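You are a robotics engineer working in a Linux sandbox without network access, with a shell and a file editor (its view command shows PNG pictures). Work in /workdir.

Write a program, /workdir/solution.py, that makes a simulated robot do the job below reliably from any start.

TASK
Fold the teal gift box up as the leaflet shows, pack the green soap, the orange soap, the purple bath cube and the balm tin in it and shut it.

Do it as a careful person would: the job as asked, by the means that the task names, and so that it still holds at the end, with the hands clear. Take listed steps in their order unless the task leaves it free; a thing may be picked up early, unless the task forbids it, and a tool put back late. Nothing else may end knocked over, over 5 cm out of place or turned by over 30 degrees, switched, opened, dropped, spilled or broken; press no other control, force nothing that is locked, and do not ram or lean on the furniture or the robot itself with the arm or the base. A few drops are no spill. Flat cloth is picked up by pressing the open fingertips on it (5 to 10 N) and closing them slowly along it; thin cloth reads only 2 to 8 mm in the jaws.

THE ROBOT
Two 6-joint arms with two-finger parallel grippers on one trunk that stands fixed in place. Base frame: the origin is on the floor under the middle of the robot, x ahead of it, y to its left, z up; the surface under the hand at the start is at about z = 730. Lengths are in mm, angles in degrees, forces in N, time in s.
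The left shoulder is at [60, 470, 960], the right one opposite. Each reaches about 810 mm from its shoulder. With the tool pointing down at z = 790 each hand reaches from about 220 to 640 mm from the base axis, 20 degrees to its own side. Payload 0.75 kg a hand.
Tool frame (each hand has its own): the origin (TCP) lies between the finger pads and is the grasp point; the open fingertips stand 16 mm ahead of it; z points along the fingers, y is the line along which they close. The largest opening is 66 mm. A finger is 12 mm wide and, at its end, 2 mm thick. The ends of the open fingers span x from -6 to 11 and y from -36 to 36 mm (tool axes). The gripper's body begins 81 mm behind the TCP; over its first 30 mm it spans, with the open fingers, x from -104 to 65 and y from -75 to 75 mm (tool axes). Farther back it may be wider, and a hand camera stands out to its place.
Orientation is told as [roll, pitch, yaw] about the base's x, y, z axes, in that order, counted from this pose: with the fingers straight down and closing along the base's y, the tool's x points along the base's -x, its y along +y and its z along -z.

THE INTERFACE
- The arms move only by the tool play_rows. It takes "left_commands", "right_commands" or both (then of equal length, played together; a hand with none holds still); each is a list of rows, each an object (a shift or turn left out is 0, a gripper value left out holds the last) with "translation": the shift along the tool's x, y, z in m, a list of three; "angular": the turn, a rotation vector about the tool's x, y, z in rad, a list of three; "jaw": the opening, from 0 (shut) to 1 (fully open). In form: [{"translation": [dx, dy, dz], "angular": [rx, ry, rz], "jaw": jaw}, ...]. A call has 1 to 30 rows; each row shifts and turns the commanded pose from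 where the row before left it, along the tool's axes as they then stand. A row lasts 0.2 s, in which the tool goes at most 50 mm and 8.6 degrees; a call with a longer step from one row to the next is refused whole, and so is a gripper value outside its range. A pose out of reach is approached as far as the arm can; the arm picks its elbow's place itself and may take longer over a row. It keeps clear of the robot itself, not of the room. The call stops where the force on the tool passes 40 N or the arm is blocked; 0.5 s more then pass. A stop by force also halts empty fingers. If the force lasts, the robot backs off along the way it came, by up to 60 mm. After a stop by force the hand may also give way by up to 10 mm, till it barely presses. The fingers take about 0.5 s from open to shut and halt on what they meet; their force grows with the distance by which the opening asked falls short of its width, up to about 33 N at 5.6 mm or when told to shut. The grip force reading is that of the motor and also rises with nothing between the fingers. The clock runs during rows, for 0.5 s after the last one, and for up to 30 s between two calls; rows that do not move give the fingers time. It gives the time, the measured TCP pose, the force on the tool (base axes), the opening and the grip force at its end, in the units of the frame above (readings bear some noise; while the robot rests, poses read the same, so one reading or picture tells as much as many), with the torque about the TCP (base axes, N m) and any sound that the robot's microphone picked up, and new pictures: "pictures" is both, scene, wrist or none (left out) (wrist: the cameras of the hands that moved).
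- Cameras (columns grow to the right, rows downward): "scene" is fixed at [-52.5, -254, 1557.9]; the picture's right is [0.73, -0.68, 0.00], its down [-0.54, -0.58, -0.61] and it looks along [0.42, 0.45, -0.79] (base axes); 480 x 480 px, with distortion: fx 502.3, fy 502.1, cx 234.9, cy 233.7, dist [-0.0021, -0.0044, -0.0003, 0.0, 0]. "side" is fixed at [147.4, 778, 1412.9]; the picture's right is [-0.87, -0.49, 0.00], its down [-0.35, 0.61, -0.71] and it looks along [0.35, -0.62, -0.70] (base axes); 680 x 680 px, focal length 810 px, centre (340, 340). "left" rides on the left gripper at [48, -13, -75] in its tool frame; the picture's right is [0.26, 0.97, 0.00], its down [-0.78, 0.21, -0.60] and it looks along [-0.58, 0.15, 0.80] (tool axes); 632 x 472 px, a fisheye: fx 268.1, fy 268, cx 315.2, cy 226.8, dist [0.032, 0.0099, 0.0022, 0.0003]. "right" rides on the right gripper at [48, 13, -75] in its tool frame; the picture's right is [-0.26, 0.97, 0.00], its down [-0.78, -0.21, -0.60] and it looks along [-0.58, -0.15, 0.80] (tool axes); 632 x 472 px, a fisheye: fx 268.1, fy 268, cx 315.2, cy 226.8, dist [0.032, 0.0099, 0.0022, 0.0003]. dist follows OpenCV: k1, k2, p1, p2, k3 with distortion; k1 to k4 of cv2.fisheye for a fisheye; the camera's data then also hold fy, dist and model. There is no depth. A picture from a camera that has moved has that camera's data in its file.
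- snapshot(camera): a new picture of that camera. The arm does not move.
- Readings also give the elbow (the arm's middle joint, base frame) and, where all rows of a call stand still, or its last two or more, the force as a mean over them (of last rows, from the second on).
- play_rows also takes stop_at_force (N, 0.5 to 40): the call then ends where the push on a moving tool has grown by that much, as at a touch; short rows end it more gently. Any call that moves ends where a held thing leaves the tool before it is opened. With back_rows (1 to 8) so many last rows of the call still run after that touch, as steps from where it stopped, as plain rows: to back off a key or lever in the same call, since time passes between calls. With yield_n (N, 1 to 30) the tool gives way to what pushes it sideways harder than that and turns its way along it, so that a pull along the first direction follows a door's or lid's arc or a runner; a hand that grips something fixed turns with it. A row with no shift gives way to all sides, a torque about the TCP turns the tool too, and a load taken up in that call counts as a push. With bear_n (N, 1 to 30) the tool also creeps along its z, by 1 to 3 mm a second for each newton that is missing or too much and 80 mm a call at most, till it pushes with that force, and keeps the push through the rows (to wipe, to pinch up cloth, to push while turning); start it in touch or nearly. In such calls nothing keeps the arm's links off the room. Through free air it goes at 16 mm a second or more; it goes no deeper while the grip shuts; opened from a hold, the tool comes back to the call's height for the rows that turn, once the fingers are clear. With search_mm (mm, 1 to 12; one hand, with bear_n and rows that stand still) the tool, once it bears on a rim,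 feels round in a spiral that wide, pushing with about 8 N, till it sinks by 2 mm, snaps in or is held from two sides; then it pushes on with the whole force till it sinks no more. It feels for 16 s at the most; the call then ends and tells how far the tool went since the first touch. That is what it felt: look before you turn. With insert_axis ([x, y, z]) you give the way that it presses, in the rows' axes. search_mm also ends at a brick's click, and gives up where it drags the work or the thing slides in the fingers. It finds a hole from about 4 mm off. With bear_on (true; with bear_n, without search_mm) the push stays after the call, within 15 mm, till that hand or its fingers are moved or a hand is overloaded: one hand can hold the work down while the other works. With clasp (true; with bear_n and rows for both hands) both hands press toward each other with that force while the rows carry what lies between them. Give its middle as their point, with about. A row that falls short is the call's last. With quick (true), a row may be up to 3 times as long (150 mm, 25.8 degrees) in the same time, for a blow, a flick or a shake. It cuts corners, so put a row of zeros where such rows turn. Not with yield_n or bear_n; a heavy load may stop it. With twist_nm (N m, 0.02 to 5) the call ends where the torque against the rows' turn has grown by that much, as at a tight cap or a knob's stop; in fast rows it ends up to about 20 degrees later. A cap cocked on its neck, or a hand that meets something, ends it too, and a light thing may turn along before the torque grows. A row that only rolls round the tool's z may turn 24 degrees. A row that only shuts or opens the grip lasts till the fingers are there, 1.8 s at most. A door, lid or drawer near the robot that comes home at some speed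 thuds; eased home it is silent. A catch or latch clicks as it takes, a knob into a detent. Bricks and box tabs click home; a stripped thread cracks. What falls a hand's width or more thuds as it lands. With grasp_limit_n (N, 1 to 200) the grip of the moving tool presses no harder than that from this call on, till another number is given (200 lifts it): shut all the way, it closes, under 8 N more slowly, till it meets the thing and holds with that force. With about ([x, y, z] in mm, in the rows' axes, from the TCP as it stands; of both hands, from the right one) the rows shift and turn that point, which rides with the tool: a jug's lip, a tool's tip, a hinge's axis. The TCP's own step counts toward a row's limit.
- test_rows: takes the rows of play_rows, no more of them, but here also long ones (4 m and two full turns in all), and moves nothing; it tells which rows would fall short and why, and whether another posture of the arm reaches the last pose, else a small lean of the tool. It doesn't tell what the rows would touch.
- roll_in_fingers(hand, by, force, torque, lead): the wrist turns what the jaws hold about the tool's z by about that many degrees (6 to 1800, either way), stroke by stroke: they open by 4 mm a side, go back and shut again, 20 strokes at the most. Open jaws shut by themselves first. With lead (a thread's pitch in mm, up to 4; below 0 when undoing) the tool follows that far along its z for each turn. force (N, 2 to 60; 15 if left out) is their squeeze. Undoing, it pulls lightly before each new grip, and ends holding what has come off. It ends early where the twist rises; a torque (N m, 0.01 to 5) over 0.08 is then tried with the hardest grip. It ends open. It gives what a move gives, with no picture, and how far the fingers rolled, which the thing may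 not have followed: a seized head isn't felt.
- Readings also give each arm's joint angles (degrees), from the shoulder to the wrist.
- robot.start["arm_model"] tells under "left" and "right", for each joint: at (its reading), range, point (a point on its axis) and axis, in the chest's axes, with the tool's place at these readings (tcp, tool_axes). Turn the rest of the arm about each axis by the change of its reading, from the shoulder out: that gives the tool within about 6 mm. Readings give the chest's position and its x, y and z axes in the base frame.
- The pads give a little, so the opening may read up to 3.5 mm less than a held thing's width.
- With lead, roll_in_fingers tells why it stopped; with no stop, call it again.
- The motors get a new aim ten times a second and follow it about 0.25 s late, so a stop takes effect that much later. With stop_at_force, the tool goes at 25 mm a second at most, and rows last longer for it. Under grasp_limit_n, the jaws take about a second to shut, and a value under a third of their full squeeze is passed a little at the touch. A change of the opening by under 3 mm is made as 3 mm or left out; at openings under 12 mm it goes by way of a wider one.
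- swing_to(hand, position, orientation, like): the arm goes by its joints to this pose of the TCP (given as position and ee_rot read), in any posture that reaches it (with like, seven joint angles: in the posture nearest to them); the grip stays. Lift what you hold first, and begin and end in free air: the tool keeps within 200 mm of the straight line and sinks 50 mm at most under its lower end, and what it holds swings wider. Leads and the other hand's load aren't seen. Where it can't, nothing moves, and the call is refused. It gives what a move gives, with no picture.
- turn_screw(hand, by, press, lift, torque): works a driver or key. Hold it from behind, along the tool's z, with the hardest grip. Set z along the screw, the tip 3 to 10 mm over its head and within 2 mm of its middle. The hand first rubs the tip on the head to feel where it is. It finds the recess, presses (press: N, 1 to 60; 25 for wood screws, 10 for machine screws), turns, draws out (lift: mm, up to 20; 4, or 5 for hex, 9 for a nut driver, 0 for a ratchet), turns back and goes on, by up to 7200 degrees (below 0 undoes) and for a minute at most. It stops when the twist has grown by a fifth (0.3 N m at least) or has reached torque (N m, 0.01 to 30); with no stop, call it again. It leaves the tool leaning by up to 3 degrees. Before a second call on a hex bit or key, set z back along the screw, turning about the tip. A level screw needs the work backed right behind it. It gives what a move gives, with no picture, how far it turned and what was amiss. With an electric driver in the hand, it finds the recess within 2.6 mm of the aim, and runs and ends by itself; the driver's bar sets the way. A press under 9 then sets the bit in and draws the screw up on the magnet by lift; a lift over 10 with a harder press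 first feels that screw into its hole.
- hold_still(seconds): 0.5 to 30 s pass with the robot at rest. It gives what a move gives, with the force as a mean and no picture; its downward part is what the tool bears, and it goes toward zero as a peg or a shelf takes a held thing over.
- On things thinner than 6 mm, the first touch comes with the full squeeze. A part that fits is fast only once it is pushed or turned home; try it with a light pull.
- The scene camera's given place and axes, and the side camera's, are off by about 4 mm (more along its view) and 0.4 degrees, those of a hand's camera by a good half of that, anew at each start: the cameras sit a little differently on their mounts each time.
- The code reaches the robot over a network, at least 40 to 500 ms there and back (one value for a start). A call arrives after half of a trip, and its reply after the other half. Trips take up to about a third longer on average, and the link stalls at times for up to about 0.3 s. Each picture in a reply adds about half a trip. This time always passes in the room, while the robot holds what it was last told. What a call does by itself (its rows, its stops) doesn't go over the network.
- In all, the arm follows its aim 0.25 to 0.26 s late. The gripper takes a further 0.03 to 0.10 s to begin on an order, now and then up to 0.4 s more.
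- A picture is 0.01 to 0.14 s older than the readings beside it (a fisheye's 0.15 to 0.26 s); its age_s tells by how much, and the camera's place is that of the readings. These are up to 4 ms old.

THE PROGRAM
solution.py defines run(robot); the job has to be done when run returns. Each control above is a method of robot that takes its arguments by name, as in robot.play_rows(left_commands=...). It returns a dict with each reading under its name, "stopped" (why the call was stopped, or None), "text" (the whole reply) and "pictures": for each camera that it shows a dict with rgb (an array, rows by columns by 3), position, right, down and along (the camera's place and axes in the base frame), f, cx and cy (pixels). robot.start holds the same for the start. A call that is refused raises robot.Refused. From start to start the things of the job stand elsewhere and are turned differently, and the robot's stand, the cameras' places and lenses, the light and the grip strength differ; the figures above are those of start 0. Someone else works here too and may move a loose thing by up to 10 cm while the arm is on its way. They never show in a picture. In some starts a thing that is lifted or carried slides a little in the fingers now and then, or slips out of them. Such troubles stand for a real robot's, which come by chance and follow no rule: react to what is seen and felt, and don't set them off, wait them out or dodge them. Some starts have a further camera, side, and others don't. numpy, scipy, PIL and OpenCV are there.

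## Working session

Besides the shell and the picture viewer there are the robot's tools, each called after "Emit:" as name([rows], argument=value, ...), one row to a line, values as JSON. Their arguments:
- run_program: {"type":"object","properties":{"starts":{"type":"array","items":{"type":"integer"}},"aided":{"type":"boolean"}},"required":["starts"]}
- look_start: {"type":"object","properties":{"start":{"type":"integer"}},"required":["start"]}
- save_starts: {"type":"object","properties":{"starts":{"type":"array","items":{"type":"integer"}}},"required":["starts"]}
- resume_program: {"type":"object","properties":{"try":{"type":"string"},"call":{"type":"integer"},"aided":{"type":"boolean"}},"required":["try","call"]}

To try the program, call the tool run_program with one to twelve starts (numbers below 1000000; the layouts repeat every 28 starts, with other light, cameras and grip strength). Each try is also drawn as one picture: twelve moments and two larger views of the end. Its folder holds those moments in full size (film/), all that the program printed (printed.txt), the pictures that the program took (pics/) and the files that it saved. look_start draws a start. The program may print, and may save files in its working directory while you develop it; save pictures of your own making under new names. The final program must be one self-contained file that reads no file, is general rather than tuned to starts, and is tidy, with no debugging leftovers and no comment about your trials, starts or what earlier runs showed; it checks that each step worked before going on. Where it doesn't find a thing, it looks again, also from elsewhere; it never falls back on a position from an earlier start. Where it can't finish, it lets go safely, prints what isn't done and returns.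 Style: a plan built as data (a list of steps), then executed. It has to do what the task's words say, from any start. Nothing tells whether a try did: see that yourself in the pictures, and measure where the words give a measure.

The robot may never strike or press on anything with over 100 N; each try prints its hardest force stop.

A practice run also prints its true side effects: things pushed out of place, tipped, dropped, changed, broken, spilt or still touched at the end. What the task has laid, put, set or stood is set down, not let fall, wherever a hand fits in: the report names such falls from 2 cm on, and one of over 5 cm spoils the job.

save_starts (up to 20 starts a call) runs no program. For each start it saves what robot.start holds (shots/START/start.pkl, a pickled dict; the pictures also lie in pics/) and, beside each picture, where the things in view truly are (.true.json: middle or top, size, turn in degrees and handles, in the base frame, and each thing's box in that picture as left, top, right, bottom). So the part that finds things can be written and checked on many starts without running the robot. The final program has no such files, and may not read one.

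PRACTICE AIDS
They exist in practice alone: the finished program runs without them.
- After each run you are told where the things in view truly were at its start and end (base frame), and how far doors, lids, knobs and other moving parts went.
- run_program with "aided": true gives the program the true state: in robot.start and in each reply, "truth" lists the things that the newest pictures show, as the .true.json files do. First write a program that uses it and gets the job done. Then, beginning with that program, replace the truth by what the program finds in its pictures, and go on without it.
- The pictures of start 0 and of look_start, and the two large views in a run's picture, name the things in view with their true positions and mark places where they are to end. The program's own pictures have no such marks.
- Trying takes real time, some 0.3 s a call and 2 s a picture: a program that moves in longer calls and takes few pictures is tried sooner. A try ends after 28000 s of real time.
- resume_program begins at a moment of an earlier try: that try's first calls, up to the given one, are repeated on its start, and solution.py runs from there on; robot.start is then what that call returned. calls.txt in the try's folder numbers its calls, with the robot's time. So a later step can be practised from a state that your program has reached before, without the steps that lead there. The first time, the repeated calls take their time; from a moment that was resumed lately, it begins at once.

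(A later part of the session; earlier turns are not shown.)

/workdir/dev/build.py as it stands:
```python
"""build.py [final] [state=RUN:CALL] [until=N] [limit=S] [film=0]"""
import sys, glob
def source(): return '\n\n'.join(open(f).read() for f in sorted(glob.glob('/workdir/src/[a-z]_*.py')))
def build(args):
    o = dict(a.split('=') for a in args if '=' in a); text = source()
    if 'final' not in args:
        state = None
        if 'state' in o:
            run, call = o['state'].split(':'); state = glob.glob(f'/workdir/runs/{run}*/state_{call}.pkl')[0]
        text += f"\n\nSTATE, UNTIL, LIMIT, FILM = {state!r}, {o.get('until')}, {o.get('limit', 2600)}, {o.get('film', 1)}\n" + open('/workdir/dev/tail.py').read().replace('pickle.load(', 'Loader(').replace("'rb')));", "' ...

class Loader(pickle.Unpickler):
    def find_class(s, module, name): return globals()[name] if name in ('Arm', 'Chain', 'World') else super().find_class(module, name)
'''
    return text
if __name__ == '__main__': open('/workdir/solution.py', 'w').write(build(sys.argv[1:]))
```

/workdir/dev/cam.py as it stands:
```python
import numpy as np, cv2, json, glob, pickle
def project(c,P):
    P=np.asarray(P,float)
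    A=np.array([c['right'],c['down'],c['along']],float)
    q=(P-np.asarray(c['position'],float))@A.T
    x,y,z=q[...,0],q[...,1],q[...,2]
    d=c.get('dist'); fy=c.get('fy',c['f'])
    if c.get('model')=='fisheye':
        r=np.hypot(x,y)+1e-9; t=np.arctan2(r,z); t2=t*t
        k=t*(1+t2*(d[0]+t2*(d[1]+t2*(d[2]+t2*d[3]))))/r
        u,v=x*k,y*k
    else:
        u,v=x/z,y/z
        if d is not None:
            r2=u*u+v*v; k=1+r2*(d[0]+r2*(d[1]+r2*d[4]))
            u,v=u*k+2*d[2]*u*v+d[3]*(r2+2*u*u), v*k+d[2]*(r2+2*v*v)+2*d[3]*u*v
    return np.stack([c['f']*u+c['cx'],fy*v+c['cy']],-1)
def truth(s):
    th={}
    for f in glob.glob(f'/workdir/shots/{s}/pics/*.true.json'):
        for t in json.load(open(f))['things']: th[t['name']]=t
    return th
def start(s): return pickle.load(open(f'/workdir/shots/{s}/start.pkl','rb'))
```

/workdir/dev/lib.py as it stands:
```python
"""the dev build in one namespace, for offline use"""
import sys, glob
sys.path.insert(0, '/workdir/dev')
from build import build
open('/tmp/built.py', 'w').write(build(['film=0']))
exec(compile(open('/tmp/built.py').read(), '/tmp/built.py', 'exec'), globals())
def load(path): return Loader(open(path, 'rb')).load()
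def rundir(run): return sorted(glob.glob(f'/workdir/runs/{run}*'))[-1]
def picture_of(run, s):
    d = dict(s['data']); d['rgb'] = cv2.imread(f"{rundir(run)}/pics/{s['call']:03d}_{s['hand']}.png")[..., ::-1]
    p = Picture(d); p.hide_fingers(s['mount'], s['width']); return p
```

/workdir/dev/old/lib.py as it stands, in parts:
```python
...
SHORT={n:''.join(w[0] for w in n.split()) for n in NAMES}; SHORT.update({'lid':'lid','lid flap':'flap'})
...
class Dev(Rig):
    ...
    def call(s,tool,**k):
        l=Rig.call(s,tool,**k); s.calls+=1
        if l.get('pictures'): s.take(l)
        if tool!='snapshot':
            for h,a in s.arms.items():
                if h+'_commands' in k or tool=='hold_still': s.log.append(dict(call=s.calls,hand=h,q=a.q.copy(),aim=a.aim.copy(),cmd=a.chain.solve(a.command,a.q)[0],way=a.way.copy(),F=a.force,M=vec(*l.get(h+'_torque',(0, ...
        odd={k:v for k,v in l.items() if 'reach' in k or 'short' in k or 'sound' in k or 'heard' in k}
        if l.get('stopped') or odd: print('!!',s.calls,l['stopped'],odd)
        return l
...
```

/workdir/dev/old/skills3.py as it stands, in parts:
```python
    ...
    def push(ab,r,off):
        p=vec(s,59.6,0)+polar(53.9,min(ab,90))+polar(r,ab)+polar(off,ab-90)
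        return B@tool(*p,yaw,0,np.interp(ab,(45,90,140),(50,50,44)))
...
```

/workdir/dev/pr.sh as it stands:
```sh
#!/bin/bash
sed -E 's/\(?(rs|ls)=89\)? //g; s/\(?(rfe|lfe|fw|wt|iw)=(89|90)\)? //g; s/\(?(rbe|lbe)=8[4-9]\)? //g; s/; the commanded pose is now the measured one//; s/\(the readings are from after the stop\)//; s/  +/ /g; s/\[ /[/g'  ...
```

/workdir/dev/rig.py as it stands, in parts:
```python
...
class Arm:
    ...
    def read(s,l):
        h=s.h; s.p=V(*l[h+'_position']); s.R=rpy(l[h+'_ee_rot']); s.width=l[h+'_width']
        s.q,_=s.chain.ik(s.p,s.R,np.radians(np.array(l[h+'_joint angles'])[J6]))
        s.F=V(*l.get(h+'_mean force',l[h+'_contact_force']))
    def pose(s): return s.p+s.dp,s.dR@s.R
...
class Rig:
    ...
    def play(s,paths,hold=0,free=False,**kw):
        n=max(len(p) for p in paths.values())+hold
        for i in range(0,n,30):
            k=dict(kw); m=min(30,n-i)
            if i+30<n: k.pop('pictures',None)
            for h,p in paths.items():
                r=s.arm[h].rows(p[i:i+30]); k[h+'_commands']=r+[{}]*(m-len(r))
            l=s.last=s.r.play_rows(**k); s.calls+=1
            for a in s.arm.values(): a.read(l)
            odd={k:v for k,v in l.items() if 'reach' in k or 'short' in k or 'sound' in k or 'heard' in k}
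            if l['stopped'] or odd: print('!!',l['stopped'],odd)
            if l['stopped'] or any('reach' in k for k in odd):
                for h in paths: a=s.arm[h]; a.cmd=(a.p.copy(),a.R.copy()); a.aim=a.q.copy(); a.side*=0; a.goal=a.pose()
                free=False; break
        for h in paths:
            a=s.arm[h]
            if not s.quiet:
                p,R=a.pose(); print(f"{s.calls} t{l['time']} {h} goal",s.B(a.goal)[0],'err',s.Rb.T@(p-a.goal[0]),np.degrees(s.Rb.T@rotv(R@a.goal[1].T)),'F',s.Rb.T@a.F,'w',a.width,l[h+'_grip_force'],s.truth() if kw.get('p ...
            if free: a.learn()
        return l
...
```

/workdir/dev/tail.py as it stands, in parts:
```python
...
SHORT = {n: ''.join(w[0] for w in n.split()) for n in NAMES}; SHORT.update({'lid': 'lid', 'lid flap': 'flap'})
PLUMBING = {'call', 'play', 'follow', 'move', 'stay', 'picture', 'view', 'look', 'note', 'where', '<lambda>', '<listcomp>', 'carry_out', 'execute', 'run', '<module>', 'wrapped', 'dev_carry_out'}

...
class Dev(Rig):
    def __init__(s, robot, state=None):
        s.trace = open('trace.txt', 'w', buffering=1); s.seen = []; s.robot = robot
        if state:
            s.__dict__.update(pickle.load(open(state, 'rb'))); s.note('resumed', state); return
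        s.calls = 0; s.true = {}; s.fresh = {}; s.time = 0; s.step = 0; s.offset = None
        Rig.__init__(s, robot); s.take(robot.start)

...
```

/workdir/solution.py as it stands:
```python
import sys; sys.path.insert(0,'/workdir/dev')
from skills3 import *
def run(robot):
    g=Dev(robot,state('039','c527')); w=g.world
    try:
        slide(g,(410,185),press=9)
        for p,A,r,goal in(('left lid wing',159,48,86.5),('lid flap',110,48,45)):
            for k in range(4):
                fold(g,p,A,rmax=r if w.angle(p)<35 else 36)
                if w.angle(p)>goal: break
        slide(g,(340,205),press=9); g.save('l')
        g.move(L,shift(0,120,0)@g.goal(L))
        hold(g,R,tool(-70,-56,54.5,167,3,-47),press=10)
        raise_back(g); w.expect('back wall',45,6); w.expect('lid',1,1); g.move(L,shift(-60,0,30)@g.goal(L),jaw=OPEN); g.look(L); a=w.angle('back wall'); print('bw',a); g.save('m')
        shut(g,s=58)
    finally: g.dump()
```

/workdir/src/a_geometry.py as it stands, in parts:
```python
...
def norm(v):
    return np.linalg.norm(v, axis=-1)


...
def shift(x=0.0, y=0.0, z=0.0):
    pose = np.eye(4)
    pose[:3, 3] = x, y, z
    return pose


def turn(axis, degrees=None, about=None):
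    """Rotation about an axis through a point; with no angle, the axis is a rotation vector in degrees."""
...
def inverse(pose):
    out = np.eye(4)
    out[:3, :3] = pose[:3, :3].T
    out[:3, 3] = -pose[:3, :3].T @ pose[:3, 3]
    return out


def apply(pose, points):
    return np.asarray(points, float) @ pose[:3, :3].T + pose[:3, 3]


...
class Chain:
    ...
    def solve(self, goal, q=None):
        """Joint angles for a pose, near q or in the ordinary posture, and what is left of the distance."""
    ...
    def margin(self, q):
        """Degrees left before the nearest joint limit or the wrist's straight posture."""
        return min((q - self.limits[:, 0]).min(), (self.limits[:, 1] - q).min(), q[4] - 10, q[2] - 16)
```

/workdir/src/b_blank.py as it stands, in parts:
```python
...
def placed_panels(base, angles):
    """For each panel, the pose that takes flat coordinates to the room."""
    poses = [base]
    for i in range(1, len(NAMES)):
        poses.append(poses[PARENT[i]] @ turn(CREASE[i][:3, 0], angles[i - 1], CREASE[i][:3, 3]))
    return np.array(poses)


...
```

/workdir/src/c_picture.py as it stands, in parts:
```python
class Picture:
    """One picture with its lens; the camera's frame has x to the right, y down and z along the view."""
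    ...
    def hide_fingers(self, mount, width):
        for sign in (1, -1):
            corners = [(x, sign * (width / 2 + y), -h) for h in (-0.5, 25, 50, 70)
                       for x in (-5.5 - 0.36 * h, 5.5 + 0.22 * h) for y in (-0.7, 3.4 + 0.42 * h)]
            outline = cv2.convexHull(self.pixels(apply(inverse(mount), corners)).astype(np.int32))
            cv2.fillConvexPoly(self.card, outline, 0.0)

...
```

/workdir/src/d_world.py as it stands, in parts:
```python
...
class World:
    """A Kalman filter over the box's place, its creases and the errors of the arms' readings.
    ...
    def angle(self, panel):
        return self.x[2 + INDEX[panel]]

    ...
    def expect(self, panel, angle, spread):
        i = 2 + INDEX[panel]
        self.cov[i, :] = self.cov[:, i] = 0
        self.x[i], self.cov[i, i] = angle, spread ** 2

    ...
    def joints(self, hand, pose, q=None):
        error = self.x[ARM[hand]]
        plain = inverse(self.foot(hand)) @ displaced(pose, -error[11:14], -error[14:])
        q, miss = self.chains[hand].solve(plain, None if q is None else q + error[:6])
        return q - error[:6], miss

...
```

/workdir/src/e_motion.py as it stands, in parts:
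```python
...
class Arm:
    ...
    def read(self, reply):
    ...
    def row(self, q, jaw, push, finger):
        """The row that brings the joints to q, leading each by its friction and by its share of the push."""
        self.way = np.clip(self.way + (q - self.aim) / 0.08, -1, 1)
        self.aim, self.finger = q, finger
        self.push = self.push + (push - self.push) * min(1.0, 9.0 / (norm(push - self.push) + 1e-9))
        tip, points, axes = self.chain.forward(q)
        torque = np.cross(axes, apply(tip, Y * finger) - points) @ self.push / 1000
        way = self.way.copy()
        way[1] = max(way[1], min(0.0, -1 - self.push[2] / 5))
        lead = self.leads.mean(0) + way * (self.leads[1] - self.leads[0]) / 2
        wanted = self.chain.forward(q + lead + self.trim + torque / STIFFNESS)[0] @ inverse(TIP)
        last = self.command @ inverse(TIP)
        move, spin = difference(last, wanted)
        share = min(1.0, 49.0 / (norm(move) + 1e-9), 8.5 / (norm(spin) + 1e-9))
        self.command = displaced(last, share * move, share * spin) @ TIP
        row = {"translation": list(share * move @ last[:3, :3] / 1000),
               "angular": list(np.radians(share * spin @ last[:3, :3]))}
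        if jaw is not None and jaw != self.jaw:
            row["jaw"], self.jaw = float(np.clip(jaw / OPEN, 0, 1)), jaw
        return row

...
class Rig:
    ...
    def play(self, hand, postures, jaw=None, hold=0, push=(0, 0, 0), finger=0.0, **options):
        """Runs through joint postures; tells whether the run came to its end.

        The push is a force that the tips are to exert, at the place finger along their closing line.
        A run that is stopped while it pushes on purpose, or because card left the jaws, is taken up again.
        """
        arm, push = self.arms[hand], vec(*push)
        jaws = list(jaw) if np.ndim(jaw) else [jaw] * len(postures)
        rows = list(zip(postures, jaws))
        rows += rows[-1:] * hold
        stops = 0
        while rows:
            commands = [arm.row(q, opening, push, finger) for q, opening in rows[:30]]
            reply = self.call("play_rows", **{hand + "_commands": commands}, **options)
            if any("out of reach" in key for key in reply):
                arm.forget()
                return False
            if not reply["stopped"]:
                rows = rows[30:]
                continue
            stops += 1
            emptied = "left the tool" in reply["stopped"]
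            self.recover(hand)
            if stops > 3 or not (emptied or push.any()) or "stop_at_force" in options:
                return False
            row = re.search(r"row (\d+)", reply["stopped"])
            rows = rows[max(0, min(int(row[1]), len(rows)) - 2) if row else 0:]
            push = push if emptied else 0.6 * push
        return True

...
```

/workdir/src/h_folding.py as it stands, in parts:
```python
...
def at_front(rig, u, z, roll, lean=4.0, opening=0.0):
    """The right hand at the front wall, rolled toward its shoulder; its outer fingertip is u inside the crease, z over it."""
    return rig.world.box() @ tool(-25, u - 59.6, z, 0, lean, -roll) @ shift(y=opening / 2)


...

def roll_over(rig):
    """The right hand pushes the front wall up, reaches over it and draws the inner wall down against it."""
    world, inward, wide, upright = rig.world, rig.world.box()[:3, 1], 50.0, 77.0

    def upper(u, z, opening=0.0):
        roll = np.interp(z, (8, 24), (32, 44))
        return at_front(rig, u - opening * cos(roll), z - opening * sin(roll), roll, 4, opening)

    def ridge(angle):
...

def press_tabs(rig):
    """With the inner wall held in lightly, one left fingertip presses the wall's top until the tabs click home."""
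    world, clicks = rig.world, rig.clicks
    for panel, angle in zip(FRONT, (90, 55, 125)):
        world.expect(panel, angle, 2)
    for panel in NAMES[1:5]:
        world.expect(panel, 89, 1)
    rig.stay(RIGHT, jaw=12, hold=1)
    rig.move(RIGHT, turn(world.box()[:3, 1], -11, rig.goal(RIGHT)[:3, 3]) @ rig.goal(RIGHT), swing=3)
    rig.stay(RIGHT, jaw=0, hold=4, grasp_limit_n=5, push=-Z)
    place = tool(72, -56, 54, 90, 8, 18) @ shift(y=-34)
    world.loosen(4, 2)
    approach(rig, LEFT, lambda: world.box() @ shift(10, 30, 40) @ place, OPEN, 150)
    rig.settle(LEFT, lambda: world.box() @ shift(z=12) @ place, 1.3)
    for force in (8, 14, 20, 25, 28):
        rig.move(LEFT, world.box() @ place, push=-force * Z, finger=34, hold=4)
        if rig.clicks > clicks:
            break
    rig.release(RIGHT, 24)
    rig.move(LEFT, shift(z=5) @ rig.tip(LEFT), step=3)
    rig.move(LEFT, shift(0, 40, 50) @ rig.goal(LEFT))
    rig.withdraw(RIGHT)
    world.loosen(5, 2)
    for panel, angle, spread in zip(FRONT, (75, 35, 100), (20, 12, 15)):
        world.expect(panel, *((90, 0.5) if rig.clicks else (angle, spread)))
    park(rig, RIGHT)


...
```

```bash
cd /workdir; python3 - <<'E'
s=open('dev/lib.py').read()
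s=s[:s.index('def picture_of')]+'''_files = {}
def picture_of(run, s, hide=True):
    import json
    if run not in _files: _files[run] = [(f[:-4] + 'png', json.load(open(f))) for f in sorted(glob.glob(rundir(run) + '/pics/*.json'), key=lambda f: int(f.split('/')[-1].split('_')[0])) if f.endswith(('left.json', 'right.json'))]
    name = min(_files[run], key=lambda e: norm(vec(*e[1]['position']) - s['data']['position']) + norm(vec(*e[1]['along']) - s['data']['along']) + abs(e[1].get('age_s', 0) - s['data']['age_s']))[0]
    d = dict(s['data']); d['rgb'] = cv2.imread(name)[..., ::-1]
    p = Picture(d); p.name = name
    if hide: p.hide_fingers(s['mount'], s['width'])
    return p
def parts(hand,w):
    sy=-1 if hand=='left' else 1
    B=dict(rail=((-36,28),(-77,77),(92,128)),block=((-124,-36),(-25,25),(110,160)),stalk=((20,63),(sy*13-16,sy*13+16),(82,112)),body=((-33,33),(-33,33),(128,240)))
    for s in(1,-1):
        for h0,h1 in((0,6),(6,14),(14,24),(24,36),(36,50),(50,66),(66,92)):
            h=min((h0+h1)/2,66); B[f'f{s}_{h0}']=((-4.8-.35*h,4.8+.21*h),tuple(sorted((s*w/2,s*(w/2+2.7+.4*h)))),(h0,h1))
    return B
_clouds={}
def cloud(hand,w,gap=6):
    key=hand,round(w),gap
    if key not in _clouds:
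        P=[];N=[]
        for n,b in parts(hand,round(w)).items():
            g=np.stack(np.meshgrid(*[np.linspace(a,c,int((c-a)/gap)+2) for a,c in b],indexing='ij'),-1); m=np.ones(g.shape[:3],bool); m[1:-1,1:-1,1:-1]=0
            P.append(g[m]*(1,1,-1)); N+=[n]*m.sum()
        _clouds[key]=np.vstack(P),np.array(N)
    return _clouds[key]
def hands(TL,wl,TR,wr,gap=6):
    P,N=cloud('left',wl,gap); P=apply(inverse(TR)@TL,P)*(1,1,-1); best=(1e9,)
    for n,b in parts('right',wr).items():
        b=np.array(b,float); d=np.maximum(b[:,0]-P,P-b[:,1]); d=norm(np.maximum(d,0))+np.minimum(d.max(1),0); best=min(best,(round(d.min()),str(N[d.argmin()]),n))
    return best
def angles_of(**k):
    inv={v:n for n,v in SHORT.items()}; a=np.zeros(14)
    for s,v in k.items(): a[INDEX[inv[s]]-1]=v
    return a
def card(hand,T,w,angles,skip=(),hmin=14,gap=6):
    P,N=cloud(hand,w,gap); k=-P[:,2]>=hmin; P=apply(T,P[k]); N=N[k]; res=[(round(P[:,2].min()),str(N[P[:,2].argmin()]),'table')]
    for i,M in enumerate(placed_panels(np.eye(4),angles)):
        if SHORT[NAMES[i]] in skip: continue
        Q=apply(inverse(M),P); o=np.maximum((Q[:,:2]@BOUNDS[i,:,:2].T+BOUNDS[i,:,2]).max(1),0); d=np.hypot(o,Q[:,2]); res.append((round(d.min()),str(N[d.argmin()]),SHORT[NAMES[i]]))
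    return sorted(res)[:3]
'''
open('dev/lib.py','w').write(s)
E
cat > dev/mock.py <<'E'
"""kinematic stand-in for crash tests: python3 dev/mock.py [-c] START..."""
import sys; sys.path.insert(0,'/workdir/dev')
exec(open('/workdir/dev/lib.py').read())
from cam import start, truth
CHECK='-c' in sys.argv
class Mock:
    class Refused(Exception): pass
    def __init__(s,n):
        s.start=start(n); s.truth=truth(n); s.t=0; s.near={}
        s.arm={h:Arm(h,s.start) for h in HANDS}; s.T={h:a.reading@inverse(TIP) for h,a in s.arm.items()}; s.q={h:a.q for h,a in s.arm.items()}; s.w={h:66. for h in HANDS}
    def reply(s):
        l={'stopped':None,'time':s.t,'text':'','pictures':{}}
        for h in HANDS:
            T=s.T[h]; q=np.zeros(7); q[JOINTS]=s.q[h]
            l.update({h+'_position':T[:3,3],h+'_ee_rot':Rotation.from_matrix(T[:3,:3]@DOWN[:3,:3]).as_euler('xyz',degrees=True),h+'_joint angles':q,h+'_width':s.w[h],h+'_grip_force':0,h+'_torque':[0,0,0],h+'_contact_force':[0,0,0]})
        return l
    def play_rows(s,**k):
        st=[]; f=sys._getframe()
        while f: st.append(f); f=f.f_back
        names=[f.f_code.co_name for f in st]; g=[f for f in st if f.f_code.co_name=='call'][0].f_locals['self']
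        for h in HANDS:
            rows=k.get(h+'_commands') or []; assert len(rows)<=30
            for r in rows:
                t=np.array(r.get('translation',(0,0,0)))*1000; a=np.degrees(r.get('angular',(0,0,0))); assert norm(t)<=50 and norm(a)<=8.6
                s.T[h]=s.T[h]@shift(*t)@turn(a); s.q[h],e=s.arm[h].chain.solve(s.T[h]@TIP,s.q[h]); s.t+=.2
                if 'jaw' in r:
                    s.w[h]=r['jaw']*66
                    if r['jaw']==0 and h==RIGHT and 'roll_over' in names: s.w[h]=6
                    if r['jaw']==0 and 'pack' in names: s.w[h]=ITEMS[st[names.index('pack')].f_locals['item']][1]-1
                if CHECK:
                    tips={n:s.T[n]@TIP for n in HANDS}; out=[]
                    if norm(tips[LEFT][:3,3]-tips[RIGHT][:3,3])<330: out.append(hands(tips[LEFT],s.w[LEFT],tips[RIGHT],s.w[RIGHT],12))
                    if tips[h][2,3]<TABLE+230 and g.clearance is not None: out+=card(h,inverse(g.world.box())@tips[h],s.w[h],g.world.x[ANGLES],hmin=0 if 'travel' in names else 45,gap=12)[:1]
                    for o in out:
                        if o[0]<(12 if 'travel' in names or o[2] not in list(SHORT.values())+['table'] else 4):
                            key=(h[0],'>'.join(n for n in names[::-1] if n not in PLUMBING|{'play_rows','<module>'})[-45:],o[2]); s.near[key]=min(s.near.get(key,(99,)),o[:2])
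        s.t+=.6; l=s.reply()
        if 'press_tabs' in names and LEFT+'_commands' in k and g.arms[LEFT].push[2]<-15: l['heard']='click, click'
        return l
    def hold_still(s,seconds): s.t+=seconds; return s.reply()
    def snapshot(s,camera):
        d=dict(s.start['pictures'][camera]); s.t+=.7
        if camera in HANDS:
            C=s.T[camera]@TIP@s.arm[camera].given_mount; d.update(position=C[:3,3],right=C[:3,0],down=C[:3,1],along=C[:3,2],rgb=d['rgb']*0)
        return {'pictures':{camera:d},'time':s.t}
def observe(w,hand,*a):
    w.looks[hand]+=1
    for n in NAMES[1:]: w.expect(n,w.angle(n),.5)
    w.cov[BOX,BOX]=np.eye(3); return 1.
World.observe=observe; time.sleep=lambda t:0
def fit_item(views,item,near,floor,reach=30):
    t=m.truth[item]; return (1.,vec(*t['centre'][:2],t['yaw'])) if floor>TABLE+5 else (1.,vec(*near,0))
if __name__=='__main__':
  for n in [int(a) for a in sys.argv[1:] if a[0]!='-']:
    os.makedirs(f'/tmp/mock/{n}',exist_ok=True); os.chdir(f'/tmp/mock/{n}'); m=Mock(n); t0=time.time(); print(n,end=' ')
    Dev.save=Dev.dump=lambda s:0
    run(m); tr=open('trace.txt').read().split('\n'); print('   t',round(m.t),'cpu',round(time.time()-t0),'strokes',sum('##' in l for l in tr),'carries',sum('carry' in l and 'release' in l for l in tr),flush=True)
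    for l in tr:
        if 'FAILED' in l: print('   ',l[:230])
    for k,v in m.near.items(): print('    near',k,v)
E
OMP_NUM_THREADS=1 python3 dev/mock.py 19; grep '##' /tmp/mock/19/trace.txt | cut -c1-150
```

```text
19 roll the front wall over and lock it: the work is out of the right arm's reach
roll the front wall over and lock it: a pose is out of the right arm's reach
roll the front wall over and lock it: a pose is out of the right arm's reach
roll the front wall over and lock it: a pose is out of the right arm's reach
roll the front wall over and lock it: a pose is out of the right arm's reach
roll the front wall over and lock it: a pose is out of the right arm's reach
roll the front wall over and lock it: a pose is out of the right arm's reach
roll the front wall over and lock it: a pose is out of the right arm's reach
roll the front wall over and lock it: a pose is out of the right arm's reach
roll the front wall over and lock it: a pose is out of the right arm's reach
roll the front wall over and lock it: a pose is out of the right arm's reach
Not done: roll the front wall over and lock it; stand up the right lid wing; stand up the left lid wing; stand up the lid flap; raise the back wall; pack the purple bath cube; pack the balm tin; pack the green soap; pack the orange soap; shut the lid
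   t 679 cpu 10 strokes 22 carries 3
    218 t422 FAILED Failed("the work is out of the right arm's reach") ['fold_front:1503', 'roll_over:1440', 'clamp:1448', 'easiest:762']
    259 t495 FAILED Failed("a pose is out of the right arm's reach") ['fold_front:1504', 'press_tabs:1466', 'move:771', 'follow:767', 'postures:747']
    271 t519 FAILED Failed("a pose is out of the right arm's reach") ['fold_front:1494', 'press_tabs:1466', 'move:771', 'follow:767', 'postures:747']
    281 t538 FAILED Failed("a pose is out of the right arm's reach") ['fold_front:1494', 'press_tabs:1466', 'move:771', 'follow:767', 'postures:747']
    291 t556 FAILED Failed("a pose is out of the right arm's reach") ['fold_front:1494', 'press_tabs:1466', 'move:771', 'follow:767', 'postures:747']
    301 t575 FAILED Failed("a pose is out of the right arm's reach") ['fold_front:1494', 'press_tabs:1466', 'move:771', 'follow:767', 'postures:747']
    311 t594 FAILED Failed("a pose is out of the right arm's reach") ['fold_front:1494', 'press_tabs:1466', 'move:771', 'follow:767', 'postures:747']
    321 t613 FAILED Failed("a pose is out of the right arm's reach") ['fold_front:1494', 'press_tabs:1466', 'move:771', 'follow:767', 'postures:747']
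    331 t632 FAILED Failed("a pose is out of the right arm's reach") ['fold_front:1494', 'press_tabs:1466', 'move:771', 'follow:767', 'postures:747']
    341 t650 FAILED Failed("a pose is out of the right arm's reach") ['fold_front:1494', 'press_tabs:1466', 'move:771', 'follow:767', 'postures:747']
    351 t669 FAILED Failed("a pose is out of the right arm's reach") ['fold_front:1494', 'press_tabs:1466', 'move:771', 'follow:767', 'postures:747']
0 t0 ## find the blank |  @0 0 0
10 t21 ## lift a side |  @376 228 -9
24 t43 ## stand up the right side | rs=20 @376 228 -9
50 t97 ## stand up the left side | rs=85 @423 239 0
63 t119 ## stand up the left side | rs=85 ls=20 @423 239 0
77 t149 ## turn in three ears | rs=85 ls=85 @423 239 0
122 t243 ## turn in the last ear | rs=85 ls=85 rfe=86 rbe=86 lbe=86 @423 239 0
140 t277 ## roll the front wall over and lock it | rs=85 ls=85 rfe=86 lfe=86 rbe=86 lbe=86 @423 239 0
154 t300 ## roll the front wall over and lock it | rs=85 ls=85 rfe=86 lfe=86 rbe=86 lbe=86 iw=20 @423 239 0
184 t357 ## roll the front wall over and lock it | rs=85 ls=85 rfe=86 lfe=86 rbe=86 lbe=86 fw=18 wt=3 iw=22 @329 224 0
197 t383 ## roll the front wall over and lock it | rs=85 ls=85 rfe=86 lfe=86 rbe=86 lbe=86 fw=18 wt=3 iw=72 @329 224 0
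225 t437 ## roll the front wall over and lock it | rs=85 ls=85 rfe=86 lfe=86 rbe=86 lbe=86 fw=60 wt=15 iw=85 @329 154 0
266 t509 ## roll the front wall over and lock it | rs=89 ls=89 rfe=89 lfe=89 rbe=86 lbe=86 fw=90 wt=55 iw=125 @337 150 -0
276 t528 ## roll the front wall over and lock it | rs=89 ls=89 rfe=89 lfe=89 rbe=86 lbe=86 fw=90 wt=55 iw=125 @337 150 -0
286 t547 ## roll the front wall over and lock it | rs=89 ls=89 rfe=89 lfe=89 rbe=86 lbe=86 fw=90 wt=55 iw=125 @337 150 -0
296 t566 ## roll the front wall over and lock it | rs=89 ls=89 rfe=89 lfe=89 rbe=86 lbe=86 fw=90 wt=55 iw=125 @337 150 -0
306 t585 ## roll the front wall over and lock it | rs=89 ls=89 rfe=89 lfe=89 rbe=86 lbe=86 fw=90 wt=55 iw=125 @337 150 -0
316 t603 ## roll the front wall over and lock it | rs=89 ls=89 rfe=89 lfe=89 rbe=86 lbe=86 fw=90 wt=55 iw=125 @337 150 -0
326 t622 ## roll the front wall over and lock it | rs=89 ls=89 rfe=89 lfe=89 rbe=86 lbe=86 fw=90 wt=55 iw=125 @337 150 -0
336 t641 ## roll the front wall over and lock it | rs=89 ls=89 rfe=89 lfe=89 rbe=86 lbe=86 fw=90 wt=55 iw=125 @337 150 -0
346 t660 ## roll the front wall over and lock it | rs=89 ls=89 rfe=89 lfe=89 rbe=86 lbe=86 fw=90 wt=55 iw=125 @337 150 -0
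356 t679 ## end rs=89 ls=89 rfe=89 lfe=89 rbe=86 lbe=86 fw=90 wt=55 iw=125 @337 150 -0
```

```bash
cd /workdir; for r in 031 032 033 034; do echo == $r; tail -n +4 runs/$r*/solution.py | cut -c1-200; bash dev/pr.sh $r | head -40 | cut -c1-190; done 2>/dev/null | head -110
```

```text
== 031
    g=Dev(robot,state('027','h')); w=g.world
    try:
        w.x[:2]+=(2,-1); B=w.box()
        def Rp(z,wd,r,l,s=-25,y=-60.4): return B@shift(s,y,z)@turn(X,r)@shift(0,wd/2,0)@turn(Y,l)@DOWN
        g.move(L,B@tool(0,25,8,90,0,27),step=2); g.say('left up')
        g.move(L,B@tool(38,-20,6,90,0,28),step=12,hold=1); g.say('left near')
        g.move(L,B@tool(38,-50,6,90,0,28),step=4,hold=2,push=-3*B[:3,1]); g.say('left pushed')
        rs=steps(21,55,4); wd=lambda r,z:5.4*np.cos(np.radians(r))+(57.5-z)*np.sin(np.radians(r))+3
        zs=np.linspace(31,27,len(rs)); ws=[wd(r,z) for r,z in zip(rs,zs)]
        g.follow(R,[Rp(z,x,r,l) for z,x,r,l in zip(zs,ws,rs,np.linspace(-19,0,len(rs)))],jaw=ws,hold=2,push=2*B[:3,1]); g.say('rolled',R)
        for f in(6,12,18,24):
            g.move(R,Rp(20,ws[-1],55,0),step=2,push=-f*Z+2*B[:3,1],hold=4); print([k for k in g.reply if not k.startswith(('left','right'))][5:]); g.say(f'press {f}',R)
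        g.move(L,B@tool(38,-50,6,90,0,28),hold=3,push=-8*B[:3,1]); g.say('left harder')
        g.move(L,B@tool(38,-20,8,90,0,28),step=5,hold=1); g.say('left off')
        g.move(R,Rp(35,ws[-1],55,0),step=3,hold=1); g.say('right up',R)
        g.move(R,shift(0,-50,50)@g.goal(R)); g.say('away',R)
    finally: g.dump()
resumed 418
420 t672 left up: [4.4 23.2 14.9] [-1.5 27.2 89.3] err[4.4 -1.8 6.9] F[6. -3. -7.] w0.0 g20.1 | wt=26 iw=133 (llw=1) box 340 208 731 y-6 t0
422 t674 left near: [40.7 -21. 9.9] [-0.6 28.2 89.5] err[2.5 -0.9 3.8] F[-7. 3. 3.] w0.0 g20.5 | wt=26 iw=133 (llw=1) box 340 208 731 y-6 t0
424 t677 left pushed: [41.8 -51.1 10.7] [-0.6 28.2 90. ] err[3.8 -1.1 4.7] F[-7. 9. 6.] w0.0 g19.5 | wt=40 iw=130 (llw=1) box 345 205 731 y-11 t0
Traceback (most recent call last):
 File "solution.py", line 13, in run
 g.follow(R,[Rp(z,x,r,l) for z,x,r,l in zip(zs,ws,rs,np.linspace(-19,0,len(rs)))],jaw=ws,hold=2,push=2*B[:3,1]); g.say('rolled',R)
 ~~~~~~~~^^^^^^^^^^^^^^^^^^^^^^^^^^^^^^^^^^^^^^^^^^^^^^^^^^^^^^^^^^^^^^^^^^^^^^^^^^^^^^^^^^^^^^^^^^^^^^^^^^^^^^
 File "/workdir/src/e_motion.py", line 125, in follow
 raise Failed(f"a pose is out of the {hand} arm's reach")
lib.Failed: a pose is out of the right arm's reach
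== 032
    g=Dev(robot,state('027','h')); w=g.world
    try:
        w.x[:2]+=(2,-1); B=w.box()
        def Rp(z,wd,r,l,s=-25,y=-60.4): return B@shift(s,y,z)@turn(X,r)@shift(0,wd/2,0)@turn(Y,l)@DOWN
        rs=steps(21,55,2.5); wd=lambda r,z:5.4*np.cos(np.radians(r))+(57.5-z)*np.sin(np.radians(r))+3
        zs=np.linspace(31,27,len(rs)); ws=[wd(r,z) for r,z in zip(rs,zs)]
        g.follow(R,[Rp(z,x,r,np.interp(r,(21,30,38,55),(-19,-3,12,20))) for z,x,r in zip(zs,ws,rs)],jaw=ws,hold=2,push=1*B[:3,1]); g.say('rolled',R)
        for f in(6,12,18):
            g.move(R,Rp(20,ws[-1],55,20),step=2,push=-f*Z+1*B[:3,1],hold=4); print([k for k in g.reply if not k.startswith(('left','right'))][5:]); g.say(f'press {f}',R)
        g.move(L,B@tool(0,25,12,90,0,27),step=3); g.move(L,B@tool(38,0,22,90,0,28),step=12,hold=1); g.say('left near')
        for y,z in((-30,14),(-42,6),(-50,4)):
            g.move(L,B@tool(38,y,z,90,0,28),step=4,hold=2,push=-2*B[:3,1]); print([k for k in g.reply if not k.startswith(('left','right'))][5:]); g.say('left pushed')
        g.move(L,B@tool(38,-50,4,90,0,28),hold=3,push=-7*B[:3,1]); g.say('left harder')
        g.move(L,B@tool(38,-20,8,90,0,28),step=5,hold=1); g.say('left off')
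        g.move(R,Rp(35,ws[-1],55,20),step=3,hold=1); g.say('right up',R)
        g.move(R,shift(0,-50,50)@g.goal(R)); g.say('away',R)
    finally: g.dump()
resumed 418
420 t674 rolled: [-25.8 -48.6 51.8] [57.6 10.9 17.3] err[-0.8 2.9 12.1] F[0. 1. 2.] w30.0 g0.4 | rs=86 ls=88 rfe=87 lfe=87 fw=53 wt=11 iw=86 (llw=1) box 347 246 731 y-8 t0
['truth', 'pictures']
422 t677 press 6: [-25.4 -52. 40. ] [56.7 10.5 17.3] err[-0.4 -0.6 7.2] F[-7. -14. 11.] w30.7 g2.7 | rs=90 ls=90 rfe=88 lfe=88 fw=45 wt=13 iw=107 (llw=1) box 348 247 731 y-8 t0
['truth', 'pictures']
424 t679 press 12: [-25. -51.6 39.4] [56.8 10.2 17.4] err[0. -0.1 6.6] F[-3. -9. 16.] w31.4 g4.1 | rs=90 ls=90 rfe=88 lfe=88 fw=45 wt=13 iw=107 (llw=1) box 348 247 731 y-8 t0
['truth', 'pictures']
426 t681 press 18: [-24.8 -52.5 38.3] [56.6 9.6 17.8] err[0.2 -1. 5.6] F[-0. -5. 20.] w32.9 g7.7 | rs=90 ls=90 rfe=88 lfe=88 fw=44 wt=13 iw=107 bw=-1 (llw=1) box 348 247 732 y-8 t1
429 t684 left near: [40.3 -2. 26. ] [-0.8 27.8 89.5] err[2.2 -1.9 4. ] F[-8. 3. 3.] w0.0 g20.5 | rs=91 ls=91 rfe=88 lfe=88 fw=44 wt=14 iw=107 bw=-1 (llw=1) box 348 248 733 y-8 t2
['truth', 'pictures']
431 t687 left pushed: [46. -18.2 15.4] [-0.4 27.5 91.2] err[8. 11.8 1.4] F[-7. 21. 5.] w0.0 g20.4 | rs=90 ls=91 rfe=88 lfe=88 fw=44 wt=15 iw=106 bw=-1 (llw=1) box 350 248 734 y-9 t3
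['truth', 'pictures']
433 t689 left pushed: [39.7 -44.6 11.8] [-0.4 28.2 89.7] err[1.7 -2.6 5.7] F[-6. 6. 5.] w0.0 g20.2 | rs=82 ls=86 rfe=64 lfe=87 fw=20 wt=10 iw=83 bw=-1 (llw=1) box 387 253 732 y-29 t1
['truth', 'pictures']
435 t691 left pushed: [40.7 -52.9 9.9] [-0.6 28.3 89.8] err[2.7 -2.8 5.9] F[-5. 6. 6.] w0.0 g20.4 | rs=83 ls=86 rfe=61 lfe=87 fw=13 wt=10 iw=84 bw=-1 (llw=1) box 394 246 732 y-33 t1
437 t693 left harder: [39.5 -59. 11.2] [-0.6 28.7 89.7] err[1.5 -9. 7.2] F[-7. 5. 4.] w0.0 g20.7 | rs=82 ls=86 rfe=59 lfe=87 fw=14 wt=10 iw=86 bw=-1 (llw=1) box 396 244 732 y-35 t1
439 t695 left off: [40.6 -21.7 13.7] [-0.7 28.1 89.7] err[2.5 -1.7 5.7] F[8. -5. -7.] w0.0 g20.4 | rs=81 ls=86 rfe=70 lfe=87 fw=27 wt=10 iw=78 (llw=1) box 397 257 731 y-34 t0
441 t697 right up: [-25.3 -53.5 45.7] [56.5 11.2 16.8] err[-0.3 -2.1 -2. ] F[7. 16. -8.] w31.4 g0.0 | rs=81 ls=86 rfe=70 lfe=87 fw=27 wt=10 iw=78 (llw=1) box 397 257 731 y-34 t0
443 t699 away: [-21.2 -100.3 98.8] [56.9 11.1 16.9] err[-1.2 0.9 1.1] F[7. 13. -6.] w31.4 g0.0 | rs=81 ls=86 rfe=70 lfe=87 fw=27 wt=10 iw=78 (llw=1) box 397 257 731 y-34 t0
== 033
    g=Dev(robot,state('028','i')); w=g.world
    try:
        T=g.goal(R); g.move(R,shift(z=-4)@T,push=-12*Z,hold=2); g.say('down',R)
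        g.move(R,g.tip(R),push=-3*Z,hold=2); g.stay(R,jaw=12,hold=2,push=-3*Z); g.stay(R,jaw=6.5,hold=3,push=-3*Z); g.move(R,turn(w.box()[:3,1],-11,g.goal(R)[:3,3])@g.goal(R),swing=3,hold=1); g.say("e
        P=tool(72,-56,54,90,8,18)@shift(0,-34,0); w.x[:2]+=(-3,-5)
        g.travel(L,w.box()@shift(10,30,40)@P,jaw=OPEN,height=TABLE+150); g.look(L); print(w.x[:3]); g.settle(L,lambda:w.box()@shift(z=12)@P,within=1.3,looks=0); g.say('above')
        for f in(5,12,18,24):
            g.move(L,w.box()@P,push=-f*Z,finger=34,hold=4); print([k for k in g.reply if not k.startswith(('left','right'))][5:]); g.say(f'press {f}')
        g.stay(R,jaw=0,hold=3,grasp_limit_n=8,push=-3*Z); g.say('squeeze',R)
        g.stay(R,jaw=20,hold=2,grasp_limit_n=200); g.say('open',R)
        g.move(L,shift(z=5)@g.tip(L),step=3,hold=1); g.move(L,shift(0,40,50)@g.goal(L));  g.say('left off',R)
        g.move(R,shift(-20,0,70)@g.goal(R)); g.say('away',R)
    finally: g.dump()
resumed 430
432 t687 down: [-26.8 -55.8 33.2] [3.7 -19.8 -0.3] err[-1.7 1.6 13. ] F[0. -1. 20.] w5.2 g25.8 | wt=54 iw=126 bw=-2 (lid=-1) (llw=1) box 333 151 734 y-5 t3
437 t695 eased: [-26.9 -56.9 34.4] [3.6 -30.9 0.3] err[-0.1 -1.1 1.3] F[0. 1. 0.] w5.5 g14.5 | wt=53 iw=126 bw=-2 (lid=-1) (llw=1) box 331 151 735 y-3 t3
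[333.5 143.5 -2.8]
444 t707 above: [105.2 -57.3 61.9] [8.1 18. 91. ] err[-0.4 -0.6 0.5] F[-3. 2. 1.] w65.5 g0.1 | wt=53 iw=126 bw=-2 (lid=-1) (llw=1) box 331 151 734 y-3 t3
['truth', 'pictures']
446 t710 press 5: [104.5 -56.6 52.3] [8.7 18.1 91.5] err[-1.2 0.1 2.9] F[2. -1. 14.] w65.9 g1.5 | wt=57 iw=120 bw=-2 (lid=-1) (llw=1) box 331 149 733 y-4 t2
['truth', 'pictures']
448 t712 press 12: [104.6 -56. 51.2] [8.6 18.1 91.3] err[-1. 0.7 1.8] F[5. -3. 20.] w65.9 g1.0 | wt=73 iw=107 bw=-2 (lid=-1) (llw=1) box 331 149 733 y-3 t2
['truth', 'pictures']
450 t714 press 18: [104.7 -55.9 51.2] [8.7 18.1 91.5] err[-1. 0.8 1.8] F[0. -1. 25.] w65.9 g0.9 | wt=73 iw=107 bw=-2 (lid=-1) (llw=1) box 331 149 733 y-3 t2
['truth', 'pictures']
452 t715 press 24: [104.8 -55.6 51. ] [8.4 17.9 91.7] err[-0.8 1.2 1.6] F[-2. -0. 27.] w65.9 g1.0 | wt=78 iw=102 bw=-2 (lid=-1) (llw=1) box 331 149 733 y-3 t2
!! 453 None {'heard': 'click, click'}
454 t717 squeeze: [-32.4 -56.4 31.3] [3. -30.7 -2.3] err[-1.4 -2.8 -1.8] F[-0. -4. 2.] w5.9 g9.0 | iw=92 bw=-1 (lid=-1) (llw=1) box 331 149 732 y-3 t1
456 t718 open: [-32.4 -55.9 33.4] [3. -30.6 -2.6] err[-1.4 -2.2 0.3] F[-2. -16. 2.] w20.0 g0.1 | wt=91 (lid=-1) (llw=1) box 331 149 731 y-3 t0
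459 t721 left off: [-32.4 -55.3 33.9] [3.1 -30.6 -2.6] err[-1.4 -1.7 0.8] F[-2. -13. 1.] w20.0 g0.0 | (lid=-1) (llw=1) box 331 149 731 y-3 t0
461 t723 away: [-52.8 -56.4 100.1] [3. -30.4 -2.5] err[-1.8 -1.7 -3. ] F[2. 7. -5.] w20.0 g0.0 | (lid=-1) (llw=1) box 331 149 731 y-3 t0
== 034
    g=Dev(robot,state('028','i')); w=g.world
    try:
        click(g); park(g); g.travel(L,w.box()@tool(0,60,170,90),jaw=OPEN); refresh(g,L,[]); slide(g,(405,185)); g.save('j')
        for p,A in(('right lid wing',155),('left lid wing',155),('lid flap',175)):
            for k in range(4):
                fold(g,p,A)
                if w.angle(p)>80: break
```

View /workdir/shots/19/pics/000_side.png

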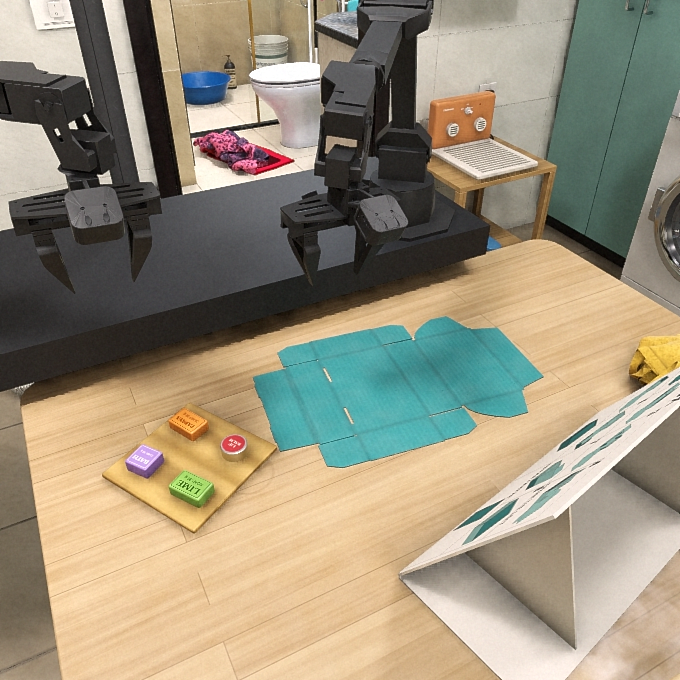

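```bash
cd /workdir; cat > /tmp/a.py <<'E'
import sys; sys.path.insert(0,'/workdir/dev')
sys.argv=['x']; __name__='m'; exec(open('/workdir/dev/mock.py').read())
m=Mock(19); g=Rig(m)
for bx in((329,154,0),(331,150,-4),(350,154,0),(329,190,0),(350,190,0)):
  g.world.x[:3]=bx
  for lean in(-20,-31):
    out=[]
    for roll in(3,9,15,21):
        P=at_front(g,-.75,24,roll,lean,6); q,miss=g.world.joints(RIGHT,P); b=apply(P,BULK); out.append(f"r{roll}: miss{miss:.0f} m{g.arms[RIGHT].chain.margin(q):.0f} x{b[b[:,2]<920,0].min():.0f}")
    print(bx,lean,*out,sep=' | ')
print(apply(P,BULK))
E
python3 /tmp/a.py; grep -n -i "platform\|cramp\|190" dev/src_old/*.py | head; grep -h "out of reach\|itself" runs/0*/printed.txt | cut -c1-260 | head
```

```text
(329, 154, 0) | -20 | r3: miss0 m7 x190 | r9: miss0 m13 x190 | r15: miss0 m17 x189 | r21: miss0 m20 x190
(329, 154, 0) | -31 | r3: miss0 m8 x167 | r9: miss0 m13 x167 | r15: miss0 m17 x167 | r21: miss0 m20 x167
(331, 150, -4) | -20 | r3: miss0 m6 x186 | r9: miss0 m12 x186 | r15: miss0 m17 x186 | r21: miss0 m20 x186
(331, 150, -4) | -31 | r3: miss0 m7 x164 | r9: miss0 m12 x164 | r15: miss0 m16 x164 | r21: miss0 m19 x163
(350, 154, 0) | -20 | r3: miss0 m5 x211 | r9: miss0 m11 x211 | r15: miss0 m15 x210 | r21: miss0 m19 x211
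(350, 154, 0) | -31 | r3: miss0 m7 x188 | r9: miss0 m12 x188 | r15: miss0 m16 x188 | r21: miss0 m19 x188
(329, 190, 0) | -20 | r3: miss20 m-10 x190 | r9: miss0 m1 x190 | r15: miss0 m9 x189 | r21: miss0 m13 x190
(329, 190, 0) | -31 | r3: miss1 m-12 x167 | r9: miss0 m4 x167 | r15: miss0 m9 x167 | r21: miss0 m13 x167
(350, 190, 0) | -20 | r3: miss26 m-10 x211 | r9: miss0 m-3 x211 | r15: miss0 m7 x210 | r21: miss0 m12 x211
(350, 190, 0) | -31 | r3: miss15 m-13 x188 | r9: miss0 m1 x188 | r15: miss0 m8 x188 | r21: miss0 m12 x188
[[316.7  25.6 820.7]
 [298.6  13.4 849.3]
 [302.  169.7 873.2]
 [283.8 157.4 901.8]
 [261.7  31.8 788.5]
 [243.6  19.5 817. ]
 [247.  175.8 841. ]
 [228.9 163.5 869.6]
 [383.3  63.1 889.1]
 [353.1  42.7 936.7]
 [378.5 109.9 906.1]
 [348.3  89.4 953.7]
 [222.7  81.  794.9]
 [192.5  60.5 842.6]
 [217.9 127.8 812. ]
 [187.7 107.3 859.6]]
right cmd [420. -10. 930.] [-0. 25. 90.] got [ -0.4 -40.4  14.1] [-4.1  6.  18.2] F [ 3.9  3.8 -0.3] w 65.9  {'right hand out of reach, approached as far as the arm can': 'row 4 (row 4: the arm is stretched; short by 5.0 mm and 7.0 degrees)'} t 4.7
!! None {'left hand out of reach, approached as far as the arm can': 'row 5 (row 5: joint 2 at its end (1 is at the shoulder); short by 2.0 mm and 4.0 degrees)'}
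!! None {'left hand out of reach, approached as far as the arm can': 'row 1 (row 1: joint 2 at its end (1 is at the shoulder); short by 17.0 mm and 4.0 degrees)'}
!! None {'left hand out of reach, approached as far as the arm can': 'row 1 (row 1: joint 2 at its end (1 is at the shoulder); short by 5.0 mm and 1.0 degrees)'}
!! None {'left hand out of reach, approached as far as the arm can': 'row 1 (row 1: joint 2 at its end (1 is at the shoulder); short by 6.0 mm and 3.0 degrees)'}
!! None {'left hand out of reach, approached as far as the arm can': 'row 1 (row 1: joint 2 at its end (1 is at the shoulder); short by 3.0 mm and 3.0 degrees)'}
!! None {'left hand out of reach, approached as far as the arm can': 'row 1 (row 1: joint 2 at its end (1 is at the shoulder); short by 13.0 mm and 3.0 degrees)'}
!! None {'left hand out of reach, approached as far as the arm can': 'row 1 (row 1: joint 2 at its end (1 is at the shoulder); short by 5.0 mm and 1.0 degrees)'}
!! None {'left hand out of reach, approached as far as the arm can': 'row 1 (row 1: joint 2 at its end (1 is at the shoulder); short by 6.0 mm and 1.0 degrees)'}
!! None {'left hand out of reach, approached as far as the arm can': 'row 14 (row 14: joint 2 at its end (1 is at the shoulder); short by 6.0 mm and 6.0 degrees)'}
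```

View /workdir/shots/19/pics/000_scene.png

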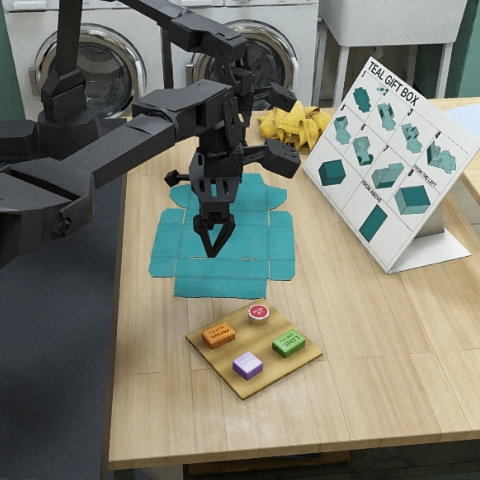

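```bash
cd /workdir; cat > /tmp/a.py <<'E'
import sys; sys.path.insert(0,'/workdir/dev')
from cam import *
out=[]
for s in (19,3):
  d=start(s)
  for c in('side','scene'):
    im=np.ascontiguousarray((d['pictures'][c]['rgb'][...,::-1]/255.)**.6*255).astype(np.uint8); im=cv2.resize(im,(680,680)); k=680/d['pictures'][c]['rgb'].shape[0]
    for x,z,col in((150,880,(0,0,255)),(150,840,(0,255,0)),(190,920,(255,0,0))):
        P=np.array([(x,y,z) for y in range(-550,551,25)]); 
        for u in project(d['pictures'][c],P)*k: cv2.circle(im,(int(u[0]),int(u[1])),2,col,-1)
    out.append(im)
cv2.imwrite('/tmp/m0.png',np.hstack(out[:2]))
E
python3 /tmp/a.py
```

```text
(no output)
```

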